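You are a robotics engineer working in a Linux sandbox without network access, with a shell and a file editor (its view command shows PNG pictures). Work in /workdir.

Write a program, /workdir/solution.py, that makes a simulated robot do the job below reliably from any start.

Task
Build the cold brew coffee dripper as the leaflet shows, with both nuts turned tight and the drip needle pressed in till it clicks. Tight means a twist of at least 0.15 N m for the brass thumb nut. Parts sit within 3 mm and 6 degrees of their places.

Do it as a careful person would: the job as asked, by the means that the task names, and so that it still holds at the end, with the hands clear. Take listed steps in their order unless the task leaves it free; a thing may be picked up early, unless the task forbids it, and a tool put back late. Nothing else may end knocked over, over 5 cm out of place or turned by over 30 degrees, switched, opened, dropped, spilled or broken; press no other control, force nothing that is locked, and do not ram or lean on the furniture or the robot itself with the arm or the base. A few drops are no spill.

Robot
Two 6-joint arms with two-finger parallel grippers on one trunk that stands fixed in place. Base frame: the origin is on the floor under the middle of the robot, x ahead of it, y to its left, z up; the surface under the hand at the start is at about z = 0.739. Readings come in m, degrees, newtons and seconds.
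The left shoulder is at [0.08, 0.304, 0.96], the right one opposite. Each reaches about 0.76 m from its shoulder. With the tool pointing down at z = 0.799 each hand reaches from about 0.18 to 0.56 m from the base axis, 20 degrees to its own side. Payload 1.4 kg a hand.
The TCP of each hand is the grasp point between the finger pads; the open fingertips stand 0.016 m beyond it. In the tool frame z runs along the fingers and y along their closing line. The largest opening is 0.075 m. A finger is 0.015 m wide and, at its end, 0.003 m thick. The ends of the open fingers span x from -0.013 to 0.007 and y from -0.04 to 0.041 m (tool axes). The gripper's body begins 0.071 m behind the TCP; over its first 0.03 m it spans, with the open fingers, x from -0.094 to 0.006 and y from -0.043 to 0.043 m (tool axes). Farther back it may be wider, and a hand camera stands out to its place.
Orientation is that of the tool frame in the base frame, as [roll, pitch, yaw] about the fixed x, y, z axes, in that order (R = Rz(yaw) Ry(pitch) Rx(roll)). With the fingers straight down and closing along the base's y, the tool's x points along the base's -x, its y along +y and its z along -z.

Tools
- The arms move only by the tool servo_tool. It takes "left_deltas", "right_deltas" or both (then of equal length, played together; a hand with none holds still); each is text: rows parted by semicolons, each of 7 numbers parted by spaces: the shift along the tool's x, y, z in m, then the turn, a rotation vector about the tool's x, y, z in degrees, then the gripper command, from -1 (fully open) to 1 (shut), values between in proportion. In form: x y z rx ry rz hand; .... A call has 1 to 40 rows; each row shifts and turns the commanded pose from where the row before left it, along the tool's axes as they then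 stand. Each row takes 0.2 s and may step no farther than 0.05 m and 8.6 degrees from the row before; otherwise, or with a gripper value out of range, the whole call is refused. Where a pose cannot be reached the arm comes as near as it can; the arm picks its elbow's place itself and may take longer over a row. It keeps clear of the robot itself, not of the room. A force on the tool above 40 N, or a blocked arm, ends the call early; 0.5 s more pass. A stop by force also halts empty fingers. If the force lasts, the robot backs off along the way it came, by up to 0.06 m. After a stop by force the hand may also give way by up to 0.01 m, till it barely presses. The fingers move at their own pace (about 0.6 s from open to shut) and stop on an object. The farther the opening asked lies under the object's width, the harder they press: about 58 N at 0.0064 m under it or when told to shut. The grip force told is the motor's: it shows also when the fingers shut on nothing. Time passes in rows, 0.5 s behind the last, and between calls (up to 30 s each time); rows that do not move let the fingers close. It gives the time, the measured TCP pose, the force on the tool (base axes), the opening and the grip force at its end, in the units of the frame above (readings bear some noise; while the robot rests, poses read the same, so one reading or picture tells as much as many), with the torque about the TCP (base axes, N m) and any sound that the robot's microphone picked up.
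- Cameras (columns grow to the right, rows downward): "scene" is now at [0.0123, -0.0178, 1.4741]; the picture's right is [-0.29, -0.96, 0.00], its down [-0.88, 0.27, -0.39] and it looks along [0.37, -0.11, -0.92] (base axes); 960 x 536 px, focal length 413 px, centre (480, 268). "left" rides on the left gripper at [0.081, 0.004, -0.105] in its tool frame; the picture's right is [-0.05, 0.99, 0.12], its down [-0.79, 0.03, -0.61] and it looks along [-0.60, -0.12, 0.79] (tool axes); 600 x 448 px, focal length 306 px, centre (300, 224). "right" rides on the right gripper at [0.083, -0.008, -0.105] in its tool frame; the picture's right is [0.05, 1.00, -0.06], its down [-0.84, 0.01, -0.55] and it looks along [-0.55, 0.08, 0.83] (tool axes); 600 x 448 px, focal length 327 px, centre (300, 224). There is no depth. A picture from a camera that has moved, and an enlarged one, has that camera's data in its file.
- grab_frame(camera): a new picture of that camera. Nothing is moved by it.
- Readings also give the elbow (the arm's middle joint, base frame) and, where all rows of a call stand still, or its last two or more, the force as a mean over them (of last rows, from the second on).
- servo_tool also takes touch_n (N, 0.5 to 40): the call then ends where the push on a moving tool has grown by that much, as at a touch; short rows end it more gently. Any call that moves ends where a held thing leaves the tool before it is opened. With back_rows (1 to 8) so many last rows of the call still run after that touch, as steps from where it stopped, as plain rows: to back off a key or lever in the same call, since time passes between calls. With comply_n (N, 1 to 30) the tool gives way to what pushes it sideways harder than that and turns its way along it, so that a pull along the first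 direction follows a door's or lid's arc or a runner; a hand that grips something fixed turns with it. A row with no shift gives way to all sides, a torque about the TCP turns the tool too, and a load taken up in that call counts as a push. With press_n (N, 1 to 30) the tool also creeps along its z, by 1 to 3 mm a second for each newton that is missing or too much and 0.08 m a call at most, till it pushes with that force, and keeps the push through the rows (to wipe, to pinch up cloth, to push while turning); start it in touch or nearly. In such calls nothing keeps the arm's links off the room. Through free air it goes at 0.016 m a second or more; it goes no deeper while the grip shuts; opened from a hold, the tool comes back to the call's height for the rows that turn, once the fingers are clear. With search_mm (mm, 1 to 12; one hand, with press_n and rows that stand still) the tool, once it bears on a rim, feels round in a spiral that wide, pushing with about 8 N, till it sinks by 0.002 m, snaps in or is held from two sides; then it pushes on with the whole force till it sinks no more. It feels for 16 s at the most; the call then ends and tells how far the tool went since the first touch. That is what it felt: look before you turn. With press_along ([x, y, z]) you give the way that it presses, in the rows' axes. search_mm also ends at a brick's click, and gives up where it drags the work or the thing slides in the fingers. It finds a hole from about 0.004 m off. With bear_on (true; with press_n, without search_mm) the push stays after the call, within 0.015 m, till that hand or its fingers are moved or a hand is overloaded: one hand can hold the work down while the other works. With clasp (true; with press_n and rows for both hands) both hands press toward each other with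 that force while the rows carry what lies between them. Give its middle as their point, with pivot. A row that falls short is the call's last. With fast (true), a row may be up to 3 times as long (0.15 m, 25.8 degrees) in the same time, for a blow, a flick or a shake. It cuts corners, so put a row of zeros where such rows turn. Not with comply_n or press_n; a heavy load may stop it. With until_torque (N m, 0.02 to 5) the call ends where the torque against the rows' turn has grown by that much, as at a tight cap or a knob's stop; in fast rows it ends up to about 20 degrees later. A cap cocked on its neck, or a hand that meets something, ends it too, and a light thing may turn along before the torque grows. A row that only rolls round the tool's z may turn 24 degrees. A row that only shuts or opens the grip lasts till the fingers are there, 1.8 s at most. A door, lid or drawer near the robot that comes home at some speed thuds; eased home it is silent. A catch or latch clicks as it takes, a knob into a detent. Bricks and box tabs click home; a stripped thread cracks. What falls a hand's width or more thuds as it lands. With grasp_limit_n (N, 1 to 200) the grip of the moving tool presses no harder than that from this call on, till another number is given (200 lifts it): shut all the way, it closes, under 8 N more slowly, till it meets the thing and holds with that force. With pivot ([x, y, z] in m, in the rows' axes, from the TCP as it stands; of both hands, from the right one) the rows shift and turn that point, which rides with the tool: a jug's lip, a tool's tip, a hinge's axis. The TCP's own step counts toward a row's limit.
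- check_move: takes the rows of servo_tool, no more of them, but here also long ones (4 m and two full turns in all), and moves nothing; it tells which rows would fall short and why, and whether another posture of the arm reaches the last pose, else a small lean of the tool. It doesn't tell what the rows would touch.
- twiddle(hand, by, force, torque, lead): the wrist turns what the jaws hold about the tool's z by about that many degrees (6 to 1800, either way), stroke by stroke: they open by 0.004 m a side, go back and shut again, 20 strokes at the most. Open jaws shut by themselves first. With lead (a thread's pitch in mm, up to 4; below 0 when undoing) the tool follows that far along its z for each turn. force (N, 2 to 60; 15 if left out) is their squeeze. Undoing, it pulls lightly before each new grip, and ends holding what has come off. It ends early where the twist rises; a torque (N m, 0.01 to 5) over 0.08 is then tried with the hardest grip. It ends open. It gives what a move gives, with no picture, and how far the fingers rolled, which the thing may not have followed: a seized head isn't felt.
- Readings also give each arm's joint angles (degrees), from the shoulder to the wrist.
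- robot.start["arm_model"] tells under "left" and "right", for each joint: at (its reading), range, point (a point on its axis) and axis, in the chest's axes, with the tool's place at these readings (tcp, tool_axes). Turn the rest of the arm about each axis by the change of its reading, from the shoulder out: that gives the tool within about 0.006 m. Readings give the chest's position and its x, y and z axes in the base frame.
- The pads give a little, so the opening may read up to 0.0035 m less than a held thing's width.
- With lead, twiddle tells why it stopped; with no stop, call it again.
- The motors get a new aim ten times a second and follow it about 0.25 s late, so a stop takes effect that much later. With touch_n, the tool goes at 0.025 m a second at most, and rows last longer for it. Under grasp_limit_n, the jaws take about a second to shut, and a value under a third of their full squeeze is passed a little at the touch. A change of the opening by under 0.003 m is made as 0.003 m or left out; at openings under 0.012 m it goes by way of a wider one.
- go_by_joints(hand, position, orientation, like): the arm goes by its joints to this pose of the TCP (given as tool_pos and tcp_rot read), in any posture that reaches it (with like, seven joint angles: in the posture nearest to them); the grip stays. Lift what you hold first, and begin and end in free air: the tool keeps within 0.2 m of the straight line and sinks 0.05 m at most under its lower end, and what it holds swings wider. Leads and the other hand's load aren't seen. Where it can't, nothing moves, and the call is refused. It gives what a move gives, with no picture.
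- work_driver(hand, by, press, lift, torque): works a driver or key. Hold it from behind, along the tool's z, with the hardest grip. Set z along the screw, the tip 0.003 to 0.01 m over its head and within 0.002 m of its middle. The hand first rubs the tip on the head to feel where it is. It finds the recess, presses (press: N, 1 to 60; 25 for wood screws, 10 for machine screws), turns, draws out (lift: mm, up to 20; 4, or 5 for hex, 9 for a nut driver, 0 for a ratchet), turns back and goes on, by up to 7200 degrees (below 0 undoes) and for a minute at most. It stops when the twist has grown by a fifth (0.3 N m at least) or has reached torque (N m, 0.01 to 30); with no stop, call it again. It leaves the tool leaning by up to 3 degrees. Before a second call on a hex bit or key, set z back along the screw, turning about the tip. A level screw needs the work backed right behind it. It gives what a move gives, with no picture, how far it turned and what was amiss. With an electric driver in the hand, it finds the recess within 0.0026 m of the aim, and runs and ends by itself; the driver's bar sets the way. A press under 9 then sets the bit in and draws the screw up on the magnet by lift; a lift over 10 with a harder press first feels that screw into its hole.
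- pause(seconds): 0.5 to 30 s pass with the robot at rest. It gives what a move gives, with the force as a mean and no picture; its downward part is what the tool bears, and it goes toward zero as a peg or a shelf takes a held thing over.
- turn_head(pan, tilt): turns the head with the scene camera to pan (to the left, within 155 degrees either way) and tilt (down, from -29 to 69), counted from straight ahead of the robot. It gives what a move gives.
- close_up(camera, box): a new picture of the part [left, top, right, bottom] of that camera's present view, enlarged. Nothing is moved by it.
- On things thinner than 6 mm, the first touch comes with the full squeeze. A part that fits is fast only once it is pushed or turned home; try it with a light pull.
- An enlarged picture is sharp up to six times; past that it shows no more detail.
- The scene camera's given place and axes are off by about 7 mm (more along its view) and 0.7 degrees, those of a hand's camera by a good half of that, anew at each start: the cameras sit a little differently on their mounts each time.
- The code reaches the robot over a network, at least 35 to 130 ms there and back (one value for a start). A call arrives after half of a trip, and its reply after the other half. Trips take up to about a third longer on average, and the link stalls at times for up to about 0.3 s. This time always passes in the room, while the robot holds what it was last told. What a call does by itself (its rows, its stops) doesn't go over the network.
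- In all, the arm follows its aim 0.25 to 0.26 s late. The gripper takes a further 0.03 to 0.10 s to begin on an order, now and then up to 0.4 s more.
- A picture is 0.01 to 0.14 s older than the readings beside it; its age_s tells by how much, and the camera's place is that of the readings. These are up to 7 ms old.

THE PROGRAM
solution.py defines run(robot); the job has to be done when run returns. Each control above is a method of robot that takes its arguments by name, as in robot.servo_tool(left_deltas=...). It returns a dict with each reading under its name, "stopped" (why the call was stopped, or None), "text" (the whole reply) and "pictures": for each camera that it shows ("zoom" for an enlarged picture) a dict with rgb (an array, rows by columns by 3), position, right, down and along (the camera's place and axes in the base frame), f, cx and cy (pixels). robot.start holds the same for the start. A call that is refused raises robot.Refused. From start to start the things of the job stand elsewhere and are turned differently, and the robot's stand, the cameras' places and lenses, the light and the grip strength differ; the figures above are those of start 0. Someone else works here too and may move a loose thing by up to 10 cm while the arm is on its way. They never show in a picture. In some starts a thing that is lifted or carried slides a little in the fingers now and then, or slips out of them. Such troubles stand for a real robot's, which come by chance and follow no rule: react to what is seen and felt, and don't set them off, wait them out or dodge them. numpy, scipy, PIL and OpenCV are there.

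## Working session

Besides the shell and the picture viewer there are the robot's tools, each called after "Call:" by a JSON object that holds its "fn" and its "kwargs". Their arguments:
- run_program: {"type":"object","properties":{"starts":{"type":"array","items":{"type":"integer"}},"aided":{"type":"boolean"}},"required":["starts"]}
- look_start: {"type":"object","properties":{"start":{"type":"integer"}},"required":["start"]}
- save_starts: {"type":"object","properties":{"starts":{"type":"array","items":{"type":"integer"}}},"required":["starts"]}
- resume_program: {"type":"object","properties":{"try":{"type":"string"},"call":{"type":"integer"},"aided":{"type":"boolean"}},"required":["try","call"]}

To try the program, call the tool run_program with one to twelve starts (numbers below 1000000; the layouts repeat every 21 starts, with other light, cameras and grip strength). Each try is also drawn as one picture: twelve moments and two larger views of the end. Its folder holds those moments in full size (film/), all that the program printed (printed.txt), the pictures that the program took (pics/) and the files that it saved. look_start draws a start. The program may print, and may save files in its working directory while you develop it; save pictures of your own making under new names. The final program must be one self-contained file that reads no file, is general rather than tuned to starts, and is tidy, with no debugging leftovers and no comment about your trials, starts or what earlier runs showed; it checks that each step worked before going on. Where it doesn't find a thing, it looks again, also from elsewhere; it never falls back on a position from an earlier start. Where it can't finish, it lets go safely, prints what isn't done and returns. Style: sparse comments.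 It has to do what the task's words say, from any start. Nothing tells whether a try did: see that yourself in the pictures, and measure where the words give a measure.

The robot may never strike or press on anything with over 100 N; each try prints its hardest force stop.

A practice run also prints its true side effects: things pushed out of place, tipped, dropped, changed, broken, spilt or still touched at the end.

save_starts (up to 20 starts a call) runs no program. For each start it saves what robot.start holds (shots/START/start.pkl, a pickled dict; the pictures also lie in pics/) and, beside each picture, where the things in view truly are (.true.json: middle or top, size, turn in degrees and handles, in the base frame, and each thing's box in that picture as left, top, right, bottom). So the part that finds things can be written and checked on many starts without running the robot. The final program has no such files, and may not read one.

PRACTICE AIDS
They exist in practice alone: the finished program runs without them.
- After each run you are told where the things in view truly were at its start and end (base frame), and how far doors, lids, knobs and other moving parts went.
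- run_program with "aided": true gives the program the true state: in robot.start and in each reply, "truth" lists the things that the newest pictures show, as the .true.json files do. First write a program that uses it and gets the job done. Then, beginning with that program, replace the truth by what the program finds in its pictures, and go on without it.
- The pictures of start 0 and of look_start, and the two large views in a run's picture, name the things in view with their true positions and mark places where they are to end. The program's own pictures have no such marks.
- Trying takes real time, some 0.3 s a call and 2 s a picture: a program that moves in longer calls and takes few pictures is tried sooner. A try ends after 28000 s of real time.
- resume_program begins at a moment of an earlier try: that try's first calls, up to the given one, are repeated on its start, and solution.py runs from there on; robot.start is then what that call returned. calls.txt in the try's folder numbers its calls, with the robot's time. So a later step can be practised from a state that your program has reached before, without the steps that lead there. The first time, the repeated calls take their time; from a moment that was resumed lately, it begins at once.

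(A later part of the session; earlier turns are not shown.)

```bash
cd /workdir && ls && ls src && wc -l src/* solution.py && cat src/k_build.py
```

```text
bak
exp
pics
runs
shots
solution.py
src
start0
tools
__pycache__
a_geom.py
b_kin.py
c_body.py
c_shapes.py
d_fit.py
dev.py
e_world.py
f_find.py
g_plan.py
h_arm.py
i_sight.py
j_choose.py
k_build.py
      0 src/__pycache__
    111 src/a_geom.py
     72 src/b_kin.py
     77 src/c_body.py
    284 src/c_shapes.py
    220 src/d_fit.py
     82 src/dev.py
    365 src/e_world.py
    363 src/f_find.py
    210 src/g_plan.py
    156 src/h_arm.py
    157 src/i_sight.py
    274 src/j_choose.py
    536 src/k_build.py
   2780 solution.py
   5687 totalwc: src/__pycache__: Is a directory
```

```bash
cd /workdir && sed -n 1,290p src/k_build.py
```

```text
from j_choose import *


# ---------------------------------------------------------------- building

NUDGED, MOVED, ASKEW, TUMBLED = spread(1.5, 0, 0, 1), spread(6, 0, 0, 4), spread(8, 9, 4, 4), spread(5, 3, 12, 12)
SWAYED, TIPPED, SPRING_BACK = np.array([1.2, 1.2, 2.5]) * DEG, np.array([4, 3, 2.5]) * DEG, 0.5 * DEG
# How far a part may sit off in the fingers: across the pads, along the closing line and along its own axis.
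PINCHED = np.array([1.2 * MM, 0.4 * MM, 1.2 * MM, 0.01, 0.02, 0.01])
SLID = np.array([3 * MM, 0.3 * MM, 3 * MM, 0.02, 0.07, 0.02])


class NutTurner:
    """Runs a nut down its stud stroke by stroke, tightens it and sets the tower straight again."""

    def __init__(self, job, nut):
        self.job, self.nut, self.size = job, nut, MM * job.world.scale
        self.width = GRIPS['nut'][0] * self.size
        self.opening = self.width + 0.018
        holds = [hold for hold in styles('nut', job.world.scale)[0][1::2] if hold[2, 2] < -0.3]
        ways = [(arm, hold, self.swing(arm, hold)) for arm in job.arms for hold in holds]
        self.arm, self.hold, angles = max(ways, key=lambda way: len(way[2]) * way[1][2, 2] ** 2)
        if len(angles) < 8:
            raise Setback('no hand can turn the nut')
        self.first, self.last = angles[-1], angles[1]
        note('screw', self.arm.name, 'lean', np.arccos(-self.hold[2, 2]) / DEG, 'sweep', (self.first - self.last) / DEG)  # DEV

    def swing(self, arm, hold):
        """The widest stretch of turns about the upright through which the arm can hold the nut in this way."""
        bottom = self.job.seat[:3, 3] - UP * NUT_TRAVEL * self.size
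        angles = bearing(arm.name, bottom) + np.arange(-120, 121, 4) * DEG
        room, free = Room(self.job.world, arm, [self.nut], alone=True), True
        for rise in (0, 20 * MM):
            q = arm.posture(frame(bottom + UP * rise) @ frame(R=rz(angles)) @ hold)
            free &= (arm.leeway(q) > 2.5 * DEG) & (room.clearance(q, self.opening) > 1 * MM + rise / 4)
        return max(np.split(angles, np.flatnonzero(~free)), key=len)[1:]

    @property
    def height(self):
        """Of the nut over the shelf, in mm."""
        return self.job.offset(self.nut)[2] + NUT_TRAVEL

    def at(self, angle):
        lower = self.height - np.clip(self.height - 2.5, 0, NUT_TRAVEL)
        return frame(self.nut.position - UP * lower * self.size) @ frame(R=rz(angle)) @ self.hold

    @property
    def angle(self):
        middle = (self.first + self.last) / 2
        return middle + wrap(yaw_of(self.arm.tool(self.arm.aim) @ inv(self.hold)) - middle)

    def arc(self, end, pace):
        rows = np.arange(2 + int(abs((end - self.angle) / pace / self.hold[2, 2])))
        speed = np.minimum(np.minimum(rows, rows[::-1]) + 0.6, 2)
        return self.at(self.angle + (end - self.angle) * np.cumsum(speed) / speed.sum())

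    def sweep(self, opening, pace, **options):
        self.arm.follow(self.arm.posture(self.arc(self.last, pace)), opening, fast=True, **options)

    def reach_back(self):
        """Returns with the open fingers lifted, so that they don't drag on the shelf."""
        poses = self.arc(self.first, 18 * DEG)
        self.arm.follow(self.arm.posture(np.r_[raised(poses, 6 * MM), poses[-1:]]), self.opening, fast=True)

    def turn(self, angle, shift=0):
        T = self.arm.tool(self.arm.aim)
        axis = (T @ inv(self.hold))[:3, 3]
        self.arm.line(shifted(swung(T, rz(angle), axis), shift), step=0.004)

    def look(self):
        self.nut.loosen(spread(0.2, 0.5, 0, 0))
        self.job.inspect(self.arm, self.nut, spread(0.7, 2, 0, 0))
        import dev; dev.truth(self.job)  # DEV
        if self.job.tower.leans:
            raise Setback('the dripper leans')

    def check_grip(self):
        if self.arm.gap < self.width - 3 * MM or self.arm.squeeze < 1:
            raise Setback("the nut isn't between the fingers")

    def run_down(self):
        """Strokes till the twist rises; the last ones are slow and light, to spare the thread."""
        turns = (self.first - self.last) / (2 * np.pi)
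        for _ in range(int((max(self.height, 0) / PITCH + 3) / turns)):
            before = self.height
            try:
                if before > 1.7:
                    self.sweep(self.width - 2.2 * MM, 17 * DEG, until_torque=0.16)
                else:
                    self.sweep(0, 9 * DEG, until_torque=0.12, grasp_limit_n=12)
            except Stopped:
                return
            note('  stroke', before, self.arm.torque, self.arm.gap / MM, self.arm.squeeze, (apply(self.arm.pose(), TIPS) - apply(self.at(self.last), TIPS)) / MM)  # DEV
            self.check_grip()
            self.nut.local = raised(self.nut.local, -min(PITCH * turns, before) * MM)
            self.reach_back()
            if before > 2.5 >= self.height:
                self.job.call('pause', seconds=0.5)
                self.look()
        raise Setback('the nut turns without getting tight')

    def tighten(self):
        self.arm.jaws(0, 40)
        self.check_grip()
        for k in range(20):
            self.turn(-1.2 * DEG)
            note('  tighten', self.arm.twisting, self.arm.torque, yaw_of(self.arm.read) / DEG)  # DEV
            if not (k - 9) * 0.025 < self.arm.twisting < TIGHT:
                break
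        return self.arm.twisting >= TIGHT

    def misfit(self):
        """The turn about the nut and the shift that would set the upper shelf squarely over the base."""
        job, shelf = self.job, self.job.tower.top_shelf
        job.tower.loosen(SWAYED * (0.4, 0.4, 1))
        shelf.loosen(RATTLED)
        job.look_at_dripper(self.arm)
        turn = wrap(yaw_of(job.base.pose()) - yaw_of(shelf.pose()), np.pi) + SPRING_BACK
        along = job.base.pose()[:3, 0] * job.step.x * self.size
        shift = (job.base.position + along - shelf.position - rz(-turn) @ along) * (1, 1, 0)
        import dev; note('  misfit', turn / DEG, shift / MM)  # DEV
        return turn, shift

    def straighten(self):
        for _ in range(3):
            self.arm.ease()
            turn, shift = self.misfit()
            if abs(turn) < 0.8 * DEG and norm(shift) < 2 * MM:
                return
            self.turn(turn, shift * (norm(shift) > 2 * MM))
            note('  back', self.arm.twisting, self.arm.torque)  # DEV

    def run(self):
        job, arm = self.job, self.arm
        job.park(*set(job.arms) - {arm})
        job.go(arm, arm.posture(raised(self.at(self.first), 0.016)), self.opening)
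        try:
            for _ in range(4):
                self.look()
                arm.settle(self.at(self.first), 1.5 * MM)
                self.run_down()
                if self.tighten():
                    break
                arm.ease(self.opening)
                self.reach_back()
            else:
                raise Setback("the nut doesn't get tight")
            self.straighten()
        finally:
            arm.ease(self.opening)
            arm.line(raised(arm.tool(arm.aim), 0.018))
            job.confirm(arm, self.nut)
        self.misfit()  # DEV
        if self.height > 3:
            raise Setback('the nut has jammed over the shelf')


class Builder(Planner):
    @property
    def clicked(self):
        return 'click' in self.heard or 'snap' in self.heard

    def give_up(self, thing, why):
        if thing not in self.built:
            thing.misses.append(thing.pose())
            thing.lose()
        raise Astray(why)

    def tell_ends_apart(self, pictures, thing):
        """From afar, a fallen part looks much the same end for end, and a nut whichever way up it is."""
        def rate(swing, bonus=0.0):
            pose = swung(T, swing, centre)
            sigma = MOVED * (1, 1, 0, 0, 0, 0) if pose[2, 2] > 0.99 else TUMBLED if thing.kind == 'nut' else ASKEW / 2
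            thing.lay(pose, sigma)
            fit = self.world.fit(pictures, [thing])
            return np.prod(fit.support()) / (fit.support()[1] + 30) + bonus, thing.pose(self.world.outcome(fit)), sigma / 3

        T, centre = thing.pose(), apply(thing.place(), UP * thing.shape.skin[:, 2].mean())
        if thing.kind == 'nut':
            swings = [rz(a) @ ry(tilt * DEG) @ T[:3, :3].T for tilt, count in ((0, 1), (90, 10), (135, 8), (180, 1))
                      for a in np.arange(count) * 2 * np.pi / count]
        else:
            swings = [rot(np.pi * unit(axis)) for axis in (UP, UP - T[2, 2] * T[:3, 2])]
        thing.lay(*max([rate(np.eye(3), 0.03 * (thing.kind == 'nut')), *map(rate, swings)], key=lambda row: row[0])[1:])

    def look_at_part(self, arm, thing, planned):
        """Finds exactly where the part is, which has to be near the pose that was planned for."""
        free = spread(1, 1, 1, thing.kind in SYMMETRY or thing.fallen) > 0
        thing.loosen(NUDGED / 3 * free)
        pictures = self.pictures(arm, thing.corners)
        if thing.fallen or thing.kind == 'nut' and thing.astray and not thing.parent:
            self.tell_ends_apart(pictures, thing)
        if not self.sight(pictures, [thing], {thing: MOVED * free}, {thing: ASKEW * free}):
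            self.give_up(thing, f'the {thing.kind} is no longer where it was')
        if np.max(np.divide(gap_between(planned, thing.pose()), (0.012, 6 * DEG))) > 1:
            raise Astray(f'the {thing.kind} has been moved')

    def take_hold(self, thing, grasp):
        """Closes the fingers on the part, and returns the tool's pose in the part's frame."""
        arm, planned = grasp.arm, thing.pose()
        hold, clear = inv(planned) @ grasp.tool, inv(planned) @ grasp.clear
        self.park(*set(self.arms) - {arm})
        self.go(arm, arm.posture(grasp.clear), grasp.opening)
        self.look_at_part(arm, thing, planned)
        arm.line(thing.pose() @ clear)
        with arm.way_back():
            if arm.posture(grasp.tool)[2] < STRETCHED:
                arm.line(thing.pose() @ blend(clear, hold, 0.5))
                self.look_at_part(arm, thing, planned)
            arm.settle(thing.pose() @ hold, 1.4 * MM, 0.007 * unit((grasp.clear - grasp.tool)[:3, 3]))
            gap = arm.jaws(0)
            miss = (inv(thing.pose() @ hold) @ arm.pose())[:3, 3]
            note(' gap', gap / MM, grasp.width / MM, miss / MM)  # DEV
            widest = 2 * thing.shape.high[1] * self.world.scale if thing.fallen else grasp.width
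            if not max(EMPTY, grasp.width - 5 * MM) < gap < widest + 3 * MM:
                arm.jaws(grasp.opening)
                self.give_up(thing, f'the fingers missed the {thing.kind}')
        return squared(hold @ frame(miss * (1, 0, 1)))

    def drag(self, thing, arm, tool, way):
        planned = thing.pose()
        self.park(*set(self.arms) - {arm})
        self.go(arm, arm.posture(raised(tool, 0.03)), 0)
        self.look_at_part(arm, thing, planned)
        tool = thing.pose() @ inv(planned) @ tool
        try:
            arm.line(raised(tool, 0.02), tool, shifted(tool, way), step=0.004)
        finally:
            arm.line(raised(arm.tool(arm.aim), 0.04))
            thing.lose()
        self.search()

    def let_go(self, grasp):
        grasp.arm.ease(grasp.opening)
        grasp.arm.line(shifted(grasp.arm.tool(grasp.arm.aim), (grasp.clear - grasp.tool)[:3, 3]))

    def draw_out(self, arm, rack, rise):
        """A part that binds takes the light rack along, so it is set square to the rack first and rocked if need be."""
        thing, flat, top = arm.load, rack.pose(), rack.corners[:, 2].max()
        foot, askew = thing.position, wrap(yaw_of(flat) - yaw_of(thing.pose()), np.pi / 2) * (thing.kind in SYMMETRY)
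        starts = np.array([swung(arm.tool(arm.aim), rz(share * askew), foot) for share in (0.7, 0.5, 0.3, 0)])
        q = arm.posture(starts[:-1])
        start = starts[np.argmax([*(np.minimum(arm.leeway(q), Room(self.world, arm).clearance(q, arm.gap)) > 0), True])]
        note('  squaring', arm.leeway(q) / DEG, Room(self.world, arm).clearance(q, arm.gap) / MM)  # DEV
        import dev  # DEV
        for rock in np.arange(4) * 1.5 * DEG:
            way = [raised(swung(start, rot(rock * heading(2 * k)), foot), rise * k / 8) for k in range(6 * bool(rock))]
            arm.line(start, *way, raised(start, rise), step=0.005)
            rack.loosen(spread(3, 6, 4, 2))
            fit = self.world.fit(self.pictures(arm, rack.corners), [rack])
            lift = apply(rack.place(self.world.outcome(fit)), rack.shape.corners)[:, 2].max() - top
            dev.sighted(self, [p for p, _ in fit.views], [rack], [(0,)], fit); note('  rack lifted', lift / MM, askew / DEG, self.world.outcome(fit)[rack.own] / spread(1, 1, 1, 1))  # DEV
            rack.lay(flat, NUDGED)
            if lift < 7 * MM or fit.support()[0] < 0.5:
                return

    def pick(self, thing, grasp):
        arm, hold, rack = grasp.arm, self.take_hold(thing, grasp), self.world.one('rack')
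        thing.put(arm, inv(hold), PINCHED, frame(apply(hold, (0, 0, 0.012)), np.c_[np.cross(hold[:3, 1], UP), hold[:3, 1], UP]))
        arm.load, arm.held_width = thing, max(grasp.width, arm.gap + MM)
        if not (rack.lost or thing.fallen) and rack.is_under(thing.middle):
            self.draw_out(arm, rack, grasp.rise)
        else:
            arm.line(raised(arm.tool(arm.aim), grasp.rise), step=0.008)

    def set_upright(self, thing, grasp):
        hold = self.take_hold(thing, grasp)
        try:
            grasp.arm.line(thing.nominal() @ hold, step=0.002)
            self.tower.straighten()
        finally:
            self.let_go(grasp)
        self.look_at_dripper(grasp.arm)

    def holding(self, grasp, T):
        """The tool pose, near the planned one, that has the held part at T or turned to an equal pose."""
        thing = grasp.arm.load
        in_hand = inv(grasp.arm.pose()) @ thing.pose()
        yaw = yaw_of(inv(T) @ grasp.tool @ in_hand)
        if thing.kind in SYMMETRY:
            yaw -= wrap(yaw, SYMMETRY[thing.kind])
        return T @ frame(R=rz(yaw)) @ inv(in_hand)

    def look_at_tower(self, pictures):
        others = [t for t in self.built if t.kind not in (*GLASS, 'filter', 'nut') and t not in self.mates]
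        others = sorted(others, key=lambda t: -t.corners[:, 2].max() - 0.03 * (t.kind == 'shelf'))[:4]
        things = list(dict.fromkeys(self.mates + others + [self.base]))
        doubts = [dict.fromkeys(things, k * RATTLED) | {self.base: shift, self.tower: sway}
                  for k, shift, sway in ((1, NUDGED, SWAYED / 4), (2, MOVED, SWAYED), (3, NUDGED, TIPPED))]
        self.tower.loosen(SWAYED / 12)
```

```bash
cd /workdir && sed -n 290,540p src/k_build.py
```

```text
        self.tower.loosen(SWAYED / 12)
        for part, step in zip(self.built, STEPS):
            for mate in self.mates_of(step):
                self.tower.knit(part, mate, step)
        return self.sight(pictures, things, *doubts)

    def look_at_dripper(self, *arms):
        corners = np.vstack([t.corners for t in [self.base] + self.built])
        self.look_at_tower([self.close_up(camera, corners) for camera in [arm.name for arm in arms] + ['scene']])
        import dev; dev.truth(self); note('  sway', *[self.world.belief.x[t.own] / spread(1, 1, 1, 1) for t in self.tower.parts if t.kind == 'shelf'])  # DEV

    def look_at_load(self, pictures, thing):
        behind_glass = thing.kind == 'needle' and norm(self.offset(thing)) < self.step.entry
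        slid = SLID * np.repeat((1, 0.15 if thing.kind == 'nut' else 1), 3)
        if not self.sight(pictures, [thing], {thing: slid}, {thing: 3 * slid}, least=0.45, toll=0.12 if behind_glass else 0.03):
            raise Setback(f"the {thing.kind} isn't seen in the fingers")

    def look_at_work(self, arm):
        thing, entry = arm.load, raised(self.seat, self.step.snug * MM)
        pictures = self.pictures(arm, np.vstack([thing.corners, apply(entry, 1.2 * thing.shape.corners * (1, 1, -0.2)),
                                                 apply(entry, SHAPES['lid'].corners * (1.6, 1.6, -1.6))]))
        if not self.look_at_tower(pictures):
            raise Astray("the dripper isn't where it was")
        if self.tower.leans:
            raise Setback('the dripper leans')
        self.look_at_load(pictures, thing)

    def inspect(self, arm, thing, *doubts):
        """Whether a part that has been let go is seen about where it belongs."""
        self.base.loosen(NUDGED / 5)
        pictures = self.pictures(arm, np.vstack([t.corners for t in [thing] + self.mates]))
        self.look_at_tower(pictures)
        seen = self.sight(pictures, [thing], *[{thing: doubt} for doubt in doubts], least=0.45)
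        note('  seated', seen, self.offset(thing), tilt_of(thing.pose()) / DEG)  # DEV
        return seen

    def sits(self, thing):
        if thing.kind == 'needle':
            return self.clicked
        foot = apply(thing.place(), thing.shape.corners * (1, 1, 0))
        return norm(self.offset(thing)[:2]) < 5 and foot[:, 2].max() - self.seat[2, 3] < 4.5 * MM

    def has_caught(self, arm):
        """Whether the held nut has caught its thread, in which case a short pull lifts the post and the shelf."""
        nut, post, shelf, start = arm.load, self.mates[0], self.tower.top_shelf, arm.tool(arm.aim)
        arm.line(raised(start, (11 - self.offset(nut)[2]) * MM), step=0.003)
        pictures = self.pictures(arm, np.vstack([nut.corners, post.corners]))
        lifted = {post: spread(1, 6, 1, 1), shelf: spread(1, 3, 2.5, 1), self.tower: SWAYED}
        seen = self.sight(pictures, [post, shelf, self.base], {self.tower: SWAYED}, lifted)
        rise = apply(shelf.pose() @ inv(shelf.nominal()), nut.position)[2] - nut.position[2]
        caught = not seen or rise > 0.4 * self.offset(nut)[2] * MM
        note('  pressed: caught?', caught, seen, rise / MM, self.offset(nut))  # DEV
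        if caught:
            arm.line(start, step=0.003)
            self.tower.straighten()
        return caught

    def insert(self, grasp):
        """Lines the held part up over its seat and lowers it till it is home."""
        arm, thing, step, size = grasp.arm, grasp.arm.load, self.step, MM * self.world.scale
        offset = partial(self.offset, thing)

        def over(height, aside=0):
            return shifted(self.holding(grasp, raised(self.seat, height * size)), aside)

        def line_up(aside):
            for k in range(4):
                arm.stroke(over(step.snug + 4.5, aside))
                self.look_at_work(arm)
                note('  lined up', offset(), gap_between(over(0), arm.pose())[1] / DEG)  # DEV
                if max(norm(offset()[:2] - aside[:2] / MM), gap_between(over(0), arm.pose())[1] / (0.7 * DEG)) < 1 + k / 4:
                    return
                arm.learn()

        def lower(aside):
            for height in (*np.arange(step.snug - 3.5, 1, -7), *[-1.5] * (step.kind != 'needle')):
                arm.line(over(height, aside), step=0.002)
                note('  down', height, offset(), arm.force)  # DEV
                if offset()[2] > height + 2.8 or norm(offset()[:2] - aside[:2] / MM) > 3.5:
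                    break
            if step.kind == 'needle':
                self.look_at_work(arm)
            return offset()[2] < min(step.snug - 2, 8) and norm(offset()[:2]) < 5

        def home():
            return self.clicked if step.kind == 'needle' else offset()[2] < 2.5

        def push_home(stray):
            """Pushes ever harder till the needle clicks, or gently till another part is down."""
            for _ in range({'needle': 12, 'shelf': 1}.get(step.kind, 3)):
                if home() or norm(offset()[:2]) > stray or abs(arm.force[2]) > HARDEST_PUSH:
                    break
                arm.press(over(offset()[2] - 1), self.seat[:3, 3], 4)
                note('  pressed', offset(), arm.force, arm.trim / DEG)  # DEV
            return home()

        for attempt in range(6):
            self.look_at_work(arm)
            too_deep = Room(self.world, arm).gaps(arm.balls(arm.posture(over(2)))[:FINGER_BALLS]).min() < 0
            if too_deep or np.max(np.divide(gap_between(over(0), grasp.tool), (0.015, 5 * DEG))) > 1:
                raise Setback(f'the {thing.kind} has shifted in the fingers')
            above = over(max(offset()[2], step.entry + 8))
            aside = 1.3 * MM * (attempt > 1) * heading(2.4 * (attempt + self.setbacks))
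            arm.line(above)
            with arm.way_back():
                line_up(aside)
                self.heard = ''
                if lower(aside) and push_home(8 + attempt):
                    return
                arm.ease()
                if step.kind == 'nut' and self.has_caught(arm):
                    return
                arm.line(above, step=0.008)
        raise Setback(f"the {thing.kind} doesn't go into its place")

    def set_down(self, grasp):
        arm, thing = grasp.arm, grasp.arm.load
        with suppress(Setback):
            self.look_at_load(self.pictures(arm, thing.corners), thing)
        with arm.way_back():
            arm.line(*[self.holding(grasp, raised(grasp.part, height)) for height in (0.008, -0.001)], step=0.004)

    def leave(self, thing, T, home):
        """Has the part stand at T, turned about its own axis as it was held."""
        T = T @ frame(R=rz(yaw_of(inv(T) @ thing.pose())))
        if home:
            local = inv(self.base.pose()) @ T
            thing.put(self.base, frame(local[:3, 3] / self.world.scale, local[:3, :3]), spread(0.4, 0.4, 0.2, 1))
        else:
            thing.lay(T if T[2, 2] < 0.5 else frame((*T[:2, 3], self.world.table), rz(yaw_of(T))), spread(2, 0, 0, 1))

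    def deliver(self, grasp):
        arm, thing = grasp.arm, grasp.arm.load
        self.go(arm, arm.posture(raised(grasp.tool, grasp.rise)))
        (self.insert if grasp.home else self.set_down)(grasp)
        self.leave(thing, self.seat if grasp.home else grasp.part, grasp.home)
        arm.load = None
        self.let_go(grasp)
        if grasp.home:
            self.confirm(arm, thing)

    def confirm(self, arm, thing):
        """A part that was felt going home but doesn't show there counts as in its seat unless the table shows it."""
        if self.inspect(arm, thing, spread(1.5, 2.5, 2, 2), spread(3, 7, 6, 4)):
            return
        local = thing.local
        self.park(*self.arms)
        thing.lose()
        Finder(self.world, self.mosaic()).review()
        if thing.lost:
            thing.put(self.base, local, 2 * RATTLED)

    def advance(self):
        """Takes the next action of the present step."""
        things = [t for t in self.world.all(self.step.kind) if t not in self.built]
        there = [t for t in things if t.parent is self.base]
        loaded = [arm for arm in self.arms if arm.load]
        if self.base.lost or all(t.lost for t in things):
            raise Astray(f"the {'base' if self.base.lost else self.step.kind} isn't to be seen")
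        if self.tower.leans:
            self.park(*self.arms)
            self.look_at_dripper()
        righting = self.tower.leans and self.plan_righting()
        if righting:
            self.set_upright(*righting)
        elif loaded:
            self.deliver(self.plan_leaving(loaded[0], 2.5 * self.setbacks))
        elif there and self.sits(there[0]):
            if self.step.kind == 'nut':
                NutTurner(self, there[0]).run()
            self.built.append(there[0])
        else:
            self.fetch(there or [t for t in things if not t.lost])

    def fetch(self, things):
        plan = self.plan({t: self.takings(t) for t in things}, self.stops(things[0]))
        plan = plan or self.plan_pinch(things[0]) or self.plan_shift(things[0]) or self.plan_room(things[0])
        if plan:
            thing, taking, leaving = plan
            self.pick(thing, taking)
            return self.deliver(leaving)
        if np.isinf(costs_of(next(self.stops(things[0]))[0]).min()):
            self.tower.straighten()
            raise Astray(f'no hand can get at the place of the {self.step.kind}')
        if things[0].parent:
            raise Setback(f'no hand can get at the {self.step.kind}')
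        plan = self.plan_drag(things[0])
        if not plan:
            self.give_up(things[0], f'the {self.step.kind} is out of reach')
        self.drag(things[0], *plan)

    def recover(self, setback):
        """Finds out how things stand after a setback."""
        self.call('pause', seconds=0.5)
        for arm in self.arms:
            arm.stay()
        for arm in self.arms:
            thing = arm.load
            if thing and arm.gap < EMPTY:
                arm.load = None
                if thing.kind == self.step.kind and not self.base.lost and norm(self.offset(thing)[:2]) < 12:
                    self.leave(thing, self.seat, True)
                    if self.inspect(arm, thing, spread(1.5, 2.5, 2, 2), spread(4, 12, 10, 4)):
                        continue
                thing.lose()
        if isinstance(setback, Astray) or not any(arm.load for arm in self.arms):
            self.search()
        if isinstance(setback, Astray) and not self.base.lost:
            self.look_at_dripper()

    def do_step(self):
        step, setback, self.setbacks, self.heard = self.step, None, 0, ''
        import dev; dev.checkpoint(self)  # DEV
        for _ in range(16):
            try:
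                if setback:
                    self.recover(setback)
                    setback = None
                self.advance()
            except Setback as error:
                note('SETBACK', repr(error)); dev.setback(self)  # DEV
                setback, self.setbacks = error, self.setbacks + 1
            if step in STEPS[:len(self.built)]:
                return
        raise setback or Setback(f"the {step.kind} doesn't get to its place")

    def stand_back(self):
        """Puts down whatever is held and takes both hands away from the work."""
        for arm in self.arms * 2:
            with suppress(Setback):
                if arm.load:
                    self.deliver(self.plan_leaving(arm, 100))
                self.park(arm)


def run(robot):
    import dev; robot = dev.Rec(robot)  # DEV
    job = Builder(robot)
    try:
        job.survey()
        for _ in STEPS:
            job.do_step()
        print('The dripper is built.')
    except Setback as setback:
        print(f'Stopped, as {setback}. Not done:', ', '.join(step.kind for step in STEPS[len(job.built):]))
    job.stand_back()
    import dev; dev.final(job)  # DEV
```

```bash
cd /workdir && cat src/h_arm.py src/i_sight.py
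```

```text
from g_plan import *


# ---------------------------------------------------------------- moving

class Setback(Exception):
    """A step didn't go as planned and has to be begun again."""


class Stopped(Setback):
    """The robot ended a move early."""


class Astray(Setback):
    """A thing isn't where it was thought to be."""


class Arm(Limb):
    """Moves by true poses, which it turns into the poses that have to be commanded."""

    FRICTION = np.array([0.05, 0.3, 0.12, 0.45, 0.45, 0.48]) * DEG
    LAG = np.array([0, 0, 0, 0.45, 0.45, 0.45])
    STIFFNESS = np.array([400, 400, 400, 10, 10, 10])

    def connect(self, call):
        self.call, self.opening, self.load, self.held_width = call, OPEN, None, 0.0
        self.command = self.read
        self.relax()

    def relax(self):
        """Takes the place where the arm has got to as the place where it is meant to be."""
        self.meant, self.sense, self.trim = within_reach(self.q), np.zeros(6), np.zeros(6)

    @property
    def aim(self):
        """The true posture that the present command stands for."""
        return self.meant + self.error(self.levers_at(self.meant))

    @property
    def parked(self):
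        a = SIDE[self.name] * 65 * DEG
        return inverse(self.name, frame(shoulder(self.name) + 0.25 * heading(a) + UP * 0.05, tool_axes(a, 0)))

    def send(self, commands, **options):
        """Each command is a pose or a new opening of the fingers."""
        rows, now, stride = [], self.command, np.array([0.048, 8.3 * DEG]) * (3 if options.get('fast') else 1)
        for T in commands:
            if np.isscalar(T):
                self.opening, T = T, now
            last, count = now, 1 + int(np.max(gap_between(now, T) / stride))
            for k in range(count):
                D = inv(now) @ blend(last, T, (k + 1) / count)
                shift, turn = D[:3, 3].round(4), (rotvec(D[:3, :3]) / DEG).round(2)
                now = now @ frame(shift, rot(turn * DEG))
                rows.append((' '.join(f'{value:.4f}' for value in (*shift, *turn, 1 - 2 * self.opening / OPEN)), now))
        for k in range(0, len(rows), 40):
            texts, poses = zip(*rows[k:k + 40])
            self.call('servo_tool', **{self.name + '_deltas': '; '.join(texts)}, **options)
            self.command = poses[-1]

    def stay(self):
        """Makes the place where the arm stands its command."""
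        self.command = self.read
        self.relax()
        position, orientation, like = self.told
        with suppress(Setback):
            self.call('go_by_joints', hand=self.name, position=position, orientation=orientation, like=like)

    def follow(self, postures, opening=None, **options):
        """Goes through these true postures, one in each row, with each joint's command ahead by its friction and lag."""
        aims = []
        for q in within_reach(self.angles_to_read(np.array(postures))):
            self.sense, self.meant = np.clip(self.sense + (q - self.meant) / (0.25 * DEG), -1, 1), q
            aims.append(q + self.sense * self.FRICTION + self.trim)
        aims += self.LAG * np.diff(aims, axis=0, append=aims[-1:])
        self.send([opening] * (opening is not None) + list(forward(self.name, np.clip(aims, JOINT_LOW, JOINT_HIGH))), **options)

    def travel(self, path):
        postures = []
        for a, b in zip(path, path[1:]):
            stretch = self.subdivide(np.array([a, b]), 0.032 if self.load else 0.042, 7.5 * DEG)
            postures += [(2 * a + stretch[1]) / 3, *(stretch[1:-1]), (stretch[-2] + 2 * b) / 3, b]
        self.trim = np.zeros(6)
        self.follow(postures + postures[-1:])

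    def straight(self, start, *poses, step):
        """Postures from pose to pose, at most `step` apart."""
        way = []
        for A, B in zip((start,) + poses, poses):
            count = 1 + int(np.max(np.divide(gap_between(A, B), (step, 6 * DEG))))
            way += [blend(A, B, (k + 1) / count) for k in range(count)]
        return list(self.posture(np.array(way)))

    def line(self, *poses, step=0.012, **options):
        postures = self.straight(self.tool(self.aim), *poses, step=step)
        self.follow(postures + postures[-1:], **options)

    def stroke(self, T, run_up=0.007 * UP):
        """Comes to T with every joint from one side. What that misses by repeats, and is allowed for from then on."""
        start = self.posture(shifted(T, run_up)) + np.array([0.35, 0, 0, 0, -0.7, 0.7]) * DEG
        postures = self.straight(self.tool(self.aim), self.tool(start), step=0.01)
        self.follow(postures + list(start + np.outer((0, 0.35, 0.65, 0.87, 1, 1), self.posture(T) - start)))

    def learn(self):
        self.trim = np.clip(self.trim + 0.8 * (self.meant - self.q), -1.5 * DEG, 1.5 * DEG)

    def settle(self, T, within, run_up=0.007 * UP):
        for k in range(4):
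            self.stroke(T, run_up)
            miss = apply(self.pose(), TIPS) - apply(T, TIPS)
            note('   settle', miss / MM, gap_between(T, self.pose())[1] / DEG, self.trim / DEG)  # DEV
            if norm(miss) < within * (1 + k / 3):
                return
            if norm(miss) > 6 * MM:
                raise Setback("something is in the hand's way")
            self.learn()

    @contextmanager
    def way_back(self):
        """If the work inside fails, takes the hand straight back to where that began."""
        start = self.tool(self.aim)
        try:
            yield
        except Setback:
            with suppress(Setback):
                self.ease()
                self.line(start, step=0.008)
            raise

    def jaws(self, opening, squeeze=200):
        self.send([opening], grasp_limit_n=squeeze)
        return self.gap

    def ease(self, *opening):
        """Takes the strain out of the joints, so that the hand doesn't jump when the fingers open."""
        self.relax()
        self.send([blend(self.command, self.read, 0.5), self.read, self.read, *opening])

    def wind_up(self, q, point):
        """How far the soft joints' commands must lead for each newton of straight downward push at a point."""
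        _, points, axes = chain(self.name, q)
        return -np.cross(axes, point - points)[..., 2] / self.STIFFNESS

    def press(self, T, point, more):
        """Aims at T and pushes down on the point by so many newtons more."""
        q = self.posture(T)
        self.trim = self.trim + more * self.wind_up(q, point)
        self.trim[3:] += 0.5 * np.clip(self.meant - self.q, -DEG, DEG)[3:]
        self.follow([q] * 3)

    @property
    def twisting(self):
        """The clockwise torque on what is held: the mean of what the wrist's lag and the motors tell beyond friction."""
        axes = chain(self.name, self.q)[2][4:, 2]
        by_lag = -axes @ ((self.meant + self.trim - self.q) * self.STIFFNESS)[4:] / (axes @ axes)
        return (by_lag + self.torque[2] - self.FRICTION[5] * self.STIFFNESS[5]) / 2
from h_arm import *


# ---------------------------------------------------------------- looking

LOOKOUTS = np.array([(4, 7, 91, 81, 0, -9), (-8, -10, 107, 66, -12, -35), (-22, 49, 27, 72, 0, 0), (-46, 1, 97, 78, 3, 41)])


class Observer:
    """Keeps the world's belief in step with what the cameras show."""

    def __init__(self, robot):
        self.robot, self.world = robot, World(robot.start, Arm)
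        self.arms = list(self.world.arms.values())
        self.views = {name: Picture(data, name) for name, data in robot.start['pictures'].items()}
        self.heard, self.setbacks = '', 0
        for arm in self.arms:
            arm.connect(self.call)

    def call(self, tool, **arguments):
        try:
            reply = getattr(self.robot, tool)(**arguments)
        except self.robot.Refused as refusal:
            raise Setback(f'the robot refused {tool}: {refusal}') from refusal
        self.heard += str(reply.get('heard', ''))
        if 'left_tool_pos' in reply:
            for arm in self.arms:
                arm.take_readings(reply)
        if tool == 'servo_tool' and (reply['stopped'] or 'out of reach' in reply['text']):
            for arm in self.arms:
                arm.berth += 5 * MM * (f'{arm.name} hand out of reach' in reply['text'])
                arm.stay()
            raise Stopped(reply['stopped'] or 'the arm fell short')
        return reply

    def whole(self, camera):
        self.raw = self.call('grab_frame', camera=camera)['pictures'][camera]
        self.views[camera] = Picture(self.raw, camera)
        return self.views[camera]

    def close_up(self, camera, points):
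        """An enlarged picture of these points."""
        view, arm = self.views[camera], self.world.arms.get(camera)
        P = apply(inv(arm.pose() @ arm.mount if arm else self.world.camera(view)), points)
        uv = np.clip(view.project(P), 0, view.size)
        half = view.size / 2 * np.clip(np.max((np.ptp(uv, axis=0) + 30) / view.size), 0.4 if arm else 0.2, 1)
        if half[0] > 0.42 * view.size[0]:
            return self.whole(camera)
        middle = np.clip((uv.min(0) + uv.max(0)) / 2, half, view.size - half)
        box = [float(value) for value in (*(middle - half), *(middle + half))]
        return Picture(self.call('close_up', camera=camera, box=box)['pictures']['zoom'], camera)

    def mosaic(self):
        """The whole table, from enlarged parts of the scene camera's view."""
        view = self.whole('scene')
        near = view.project(apply(inv(view.told), (0.16, 0, self.world.table)))[1]
        half, tiles = view.size / 6, []
        for row in (1, 2.85):
            for column in (-1.88, 0, 1.88):
                middle = np.clip((view.size[0] / 2 + column * half[0], near - row * half[1]), half, view.size - half)
                box = [float(value) for value in (*(middle - half), *(middle + half))]
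                tiles.append(self.call('close_up', camera='scene', box=box)['pictures']['zoom'])
        return Picture(stitch(self.raw, tiles), 'scene')

    def pictures(self, arm, points):
        """Close-ups from the arm's camera and, unless the points are hidden from it, from the scene camera."""
        scene = self.views['scene']
        seen = unhidden(apply(inv(self.world.camera(scene)), evenly(points, 60)), self.world.blockers(scene, self.world.things))
        return [self.close_up(camera, points) for camera in (arm.name, 'scene')[:1 + (seen.mean() > 0.1)]]

    def sight(self, pictures, things, *doubts, least=0.55, toll=0.03):
        """Fits the things to the pictures; each doubt tells how far some things may have shifted."""
        world, tried = self.world, []
        before = world.belief.P.copy()
        for k, doubt in enumerate(({}, *doubts)):
            world.belief.P = before.copy()
            for thing, sigma in doubt.items():
                thing.loosen(sigma)
            fit = world.fit(pictures, things)
            expected = 8 + sum(len(t.support) * CLARITY.get(things[t.index].kind, 1) for t in fit.traces)
            tried.append((np.prod(fit.support()) / expected - toll * k, fit, world.belief.P))
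            if tried[-1][0] > 0.74 - 0.08 * k and fit.x @ fit.x < 12 + 20 * k:
                break
        mark, fit, world.belief.P = max(tried, key=lambda row: row[0])
        import dev; dev.sighted(self, pictures, things, tried, fit)  # DEV
        if mark < least - 0.03 * min(self.setbacks, 5):
            world.belief.P = before
            return False
        world.accept(fit)
        return True

    def go(self, arm, goal, opening=None):
        """Takes the arm to a posture, round whatever is in the way."""
        gap = arm.gap if opening is None else max(arm.gap, opening)
        load = np.zeros((0, 4))
        if arm.load:
            load = with_radii(apply(inv(arm.pose()) @ arm.load.place(), evenly(arm.load.shape.skin, 90)), 1 * MM)
        path = Room(self.world, arm).route(arm.aim, goal, gap, load)
        if path is None:
            raise Setback('there is no free way for the arm')
        arm.opening = arm.opening if opening is None else opening
        arm.travel(path)

    def park(self, *arms):
        for arm in arms:
            if np.abs(arm.aim - arm.parked).max() > 0.2:
                self.go(arm, arm.parked, None if arm.load else OPEN)

    def look_around(self, arm, stray=0):
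        """Looks over the table from several postures, which also tells the arm's joint errors."""
        world, side = self.world, SIDE[arm.name]
        for q in LOOKOUTS * (side, 1, 1, 1, 1, side):
            q = (q + world.rng.normal(0, stray, 6) * (1, 0, 0, 0, 0, 1) - world.rng.uniform(0, stray) * np.eye(6)[3]) * DEG
            if arm.leeway(q) < 0 or Room(world, arm).clearance(q, OPEN) < 0.025:
                continue
            self.go(arm, q)
            picture = self.whole(arm.name)
            back = inv(world.camera(picture))
            seen = [t for t in world.known() if t.kind not in (*FITTINGS, *GLASS) and picture.shows(apply(back, t.middle), 25)]
            seen = sorted(seen, key=lambda t: -t.shape.reach / norm(apply(back, t.middle)))[:8]
            if seen:
                self.sight([picture], seen, {}, {})
            if len(world.known()) < len(world.things):
                Finder(world, picture).find_lost()
        self.park(arm)

    def survey(self):
        world = self.world
        for arm in self.arms:
            world.fit_fingers(self.views[arm.name])
            arm.travel([arm.aim, arm.parked])
        self.call('turn_head', pan=0, tilt=56)
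        self.call('pause', seconds=0.5)
        finder = Finder(world, self.mosaic())
        finder.find_lost()
        for arm in self.arms:
            self.look_around(arm)
        finder.find_lost(lenient=True)
        unseen = [t for t in world.things if t.lost and t.kind not in FITTINGS]
        for thing in unseen:
            thing.lose()
        if unseen:
            self.search()
        world.belief.loosen(SCALE, 0.008)

    def search(self):
        """Looks over the table from the head and, while a part is missing, with the hands' cameras."""
        def missing():
            return {t.kind for t in self.world.things if t.lost and t.astray}

        self.park(*self.arms)
        finder = Finder(self.world, self.mosaic())
        finder.review()
        for arm in self.arms:
            if missing() and not arm.load:
                self.look_around(arm, min(6 * self.setbacks + 4, 22))
        finder.find_lost(lenient=True, kinds=missing())
```

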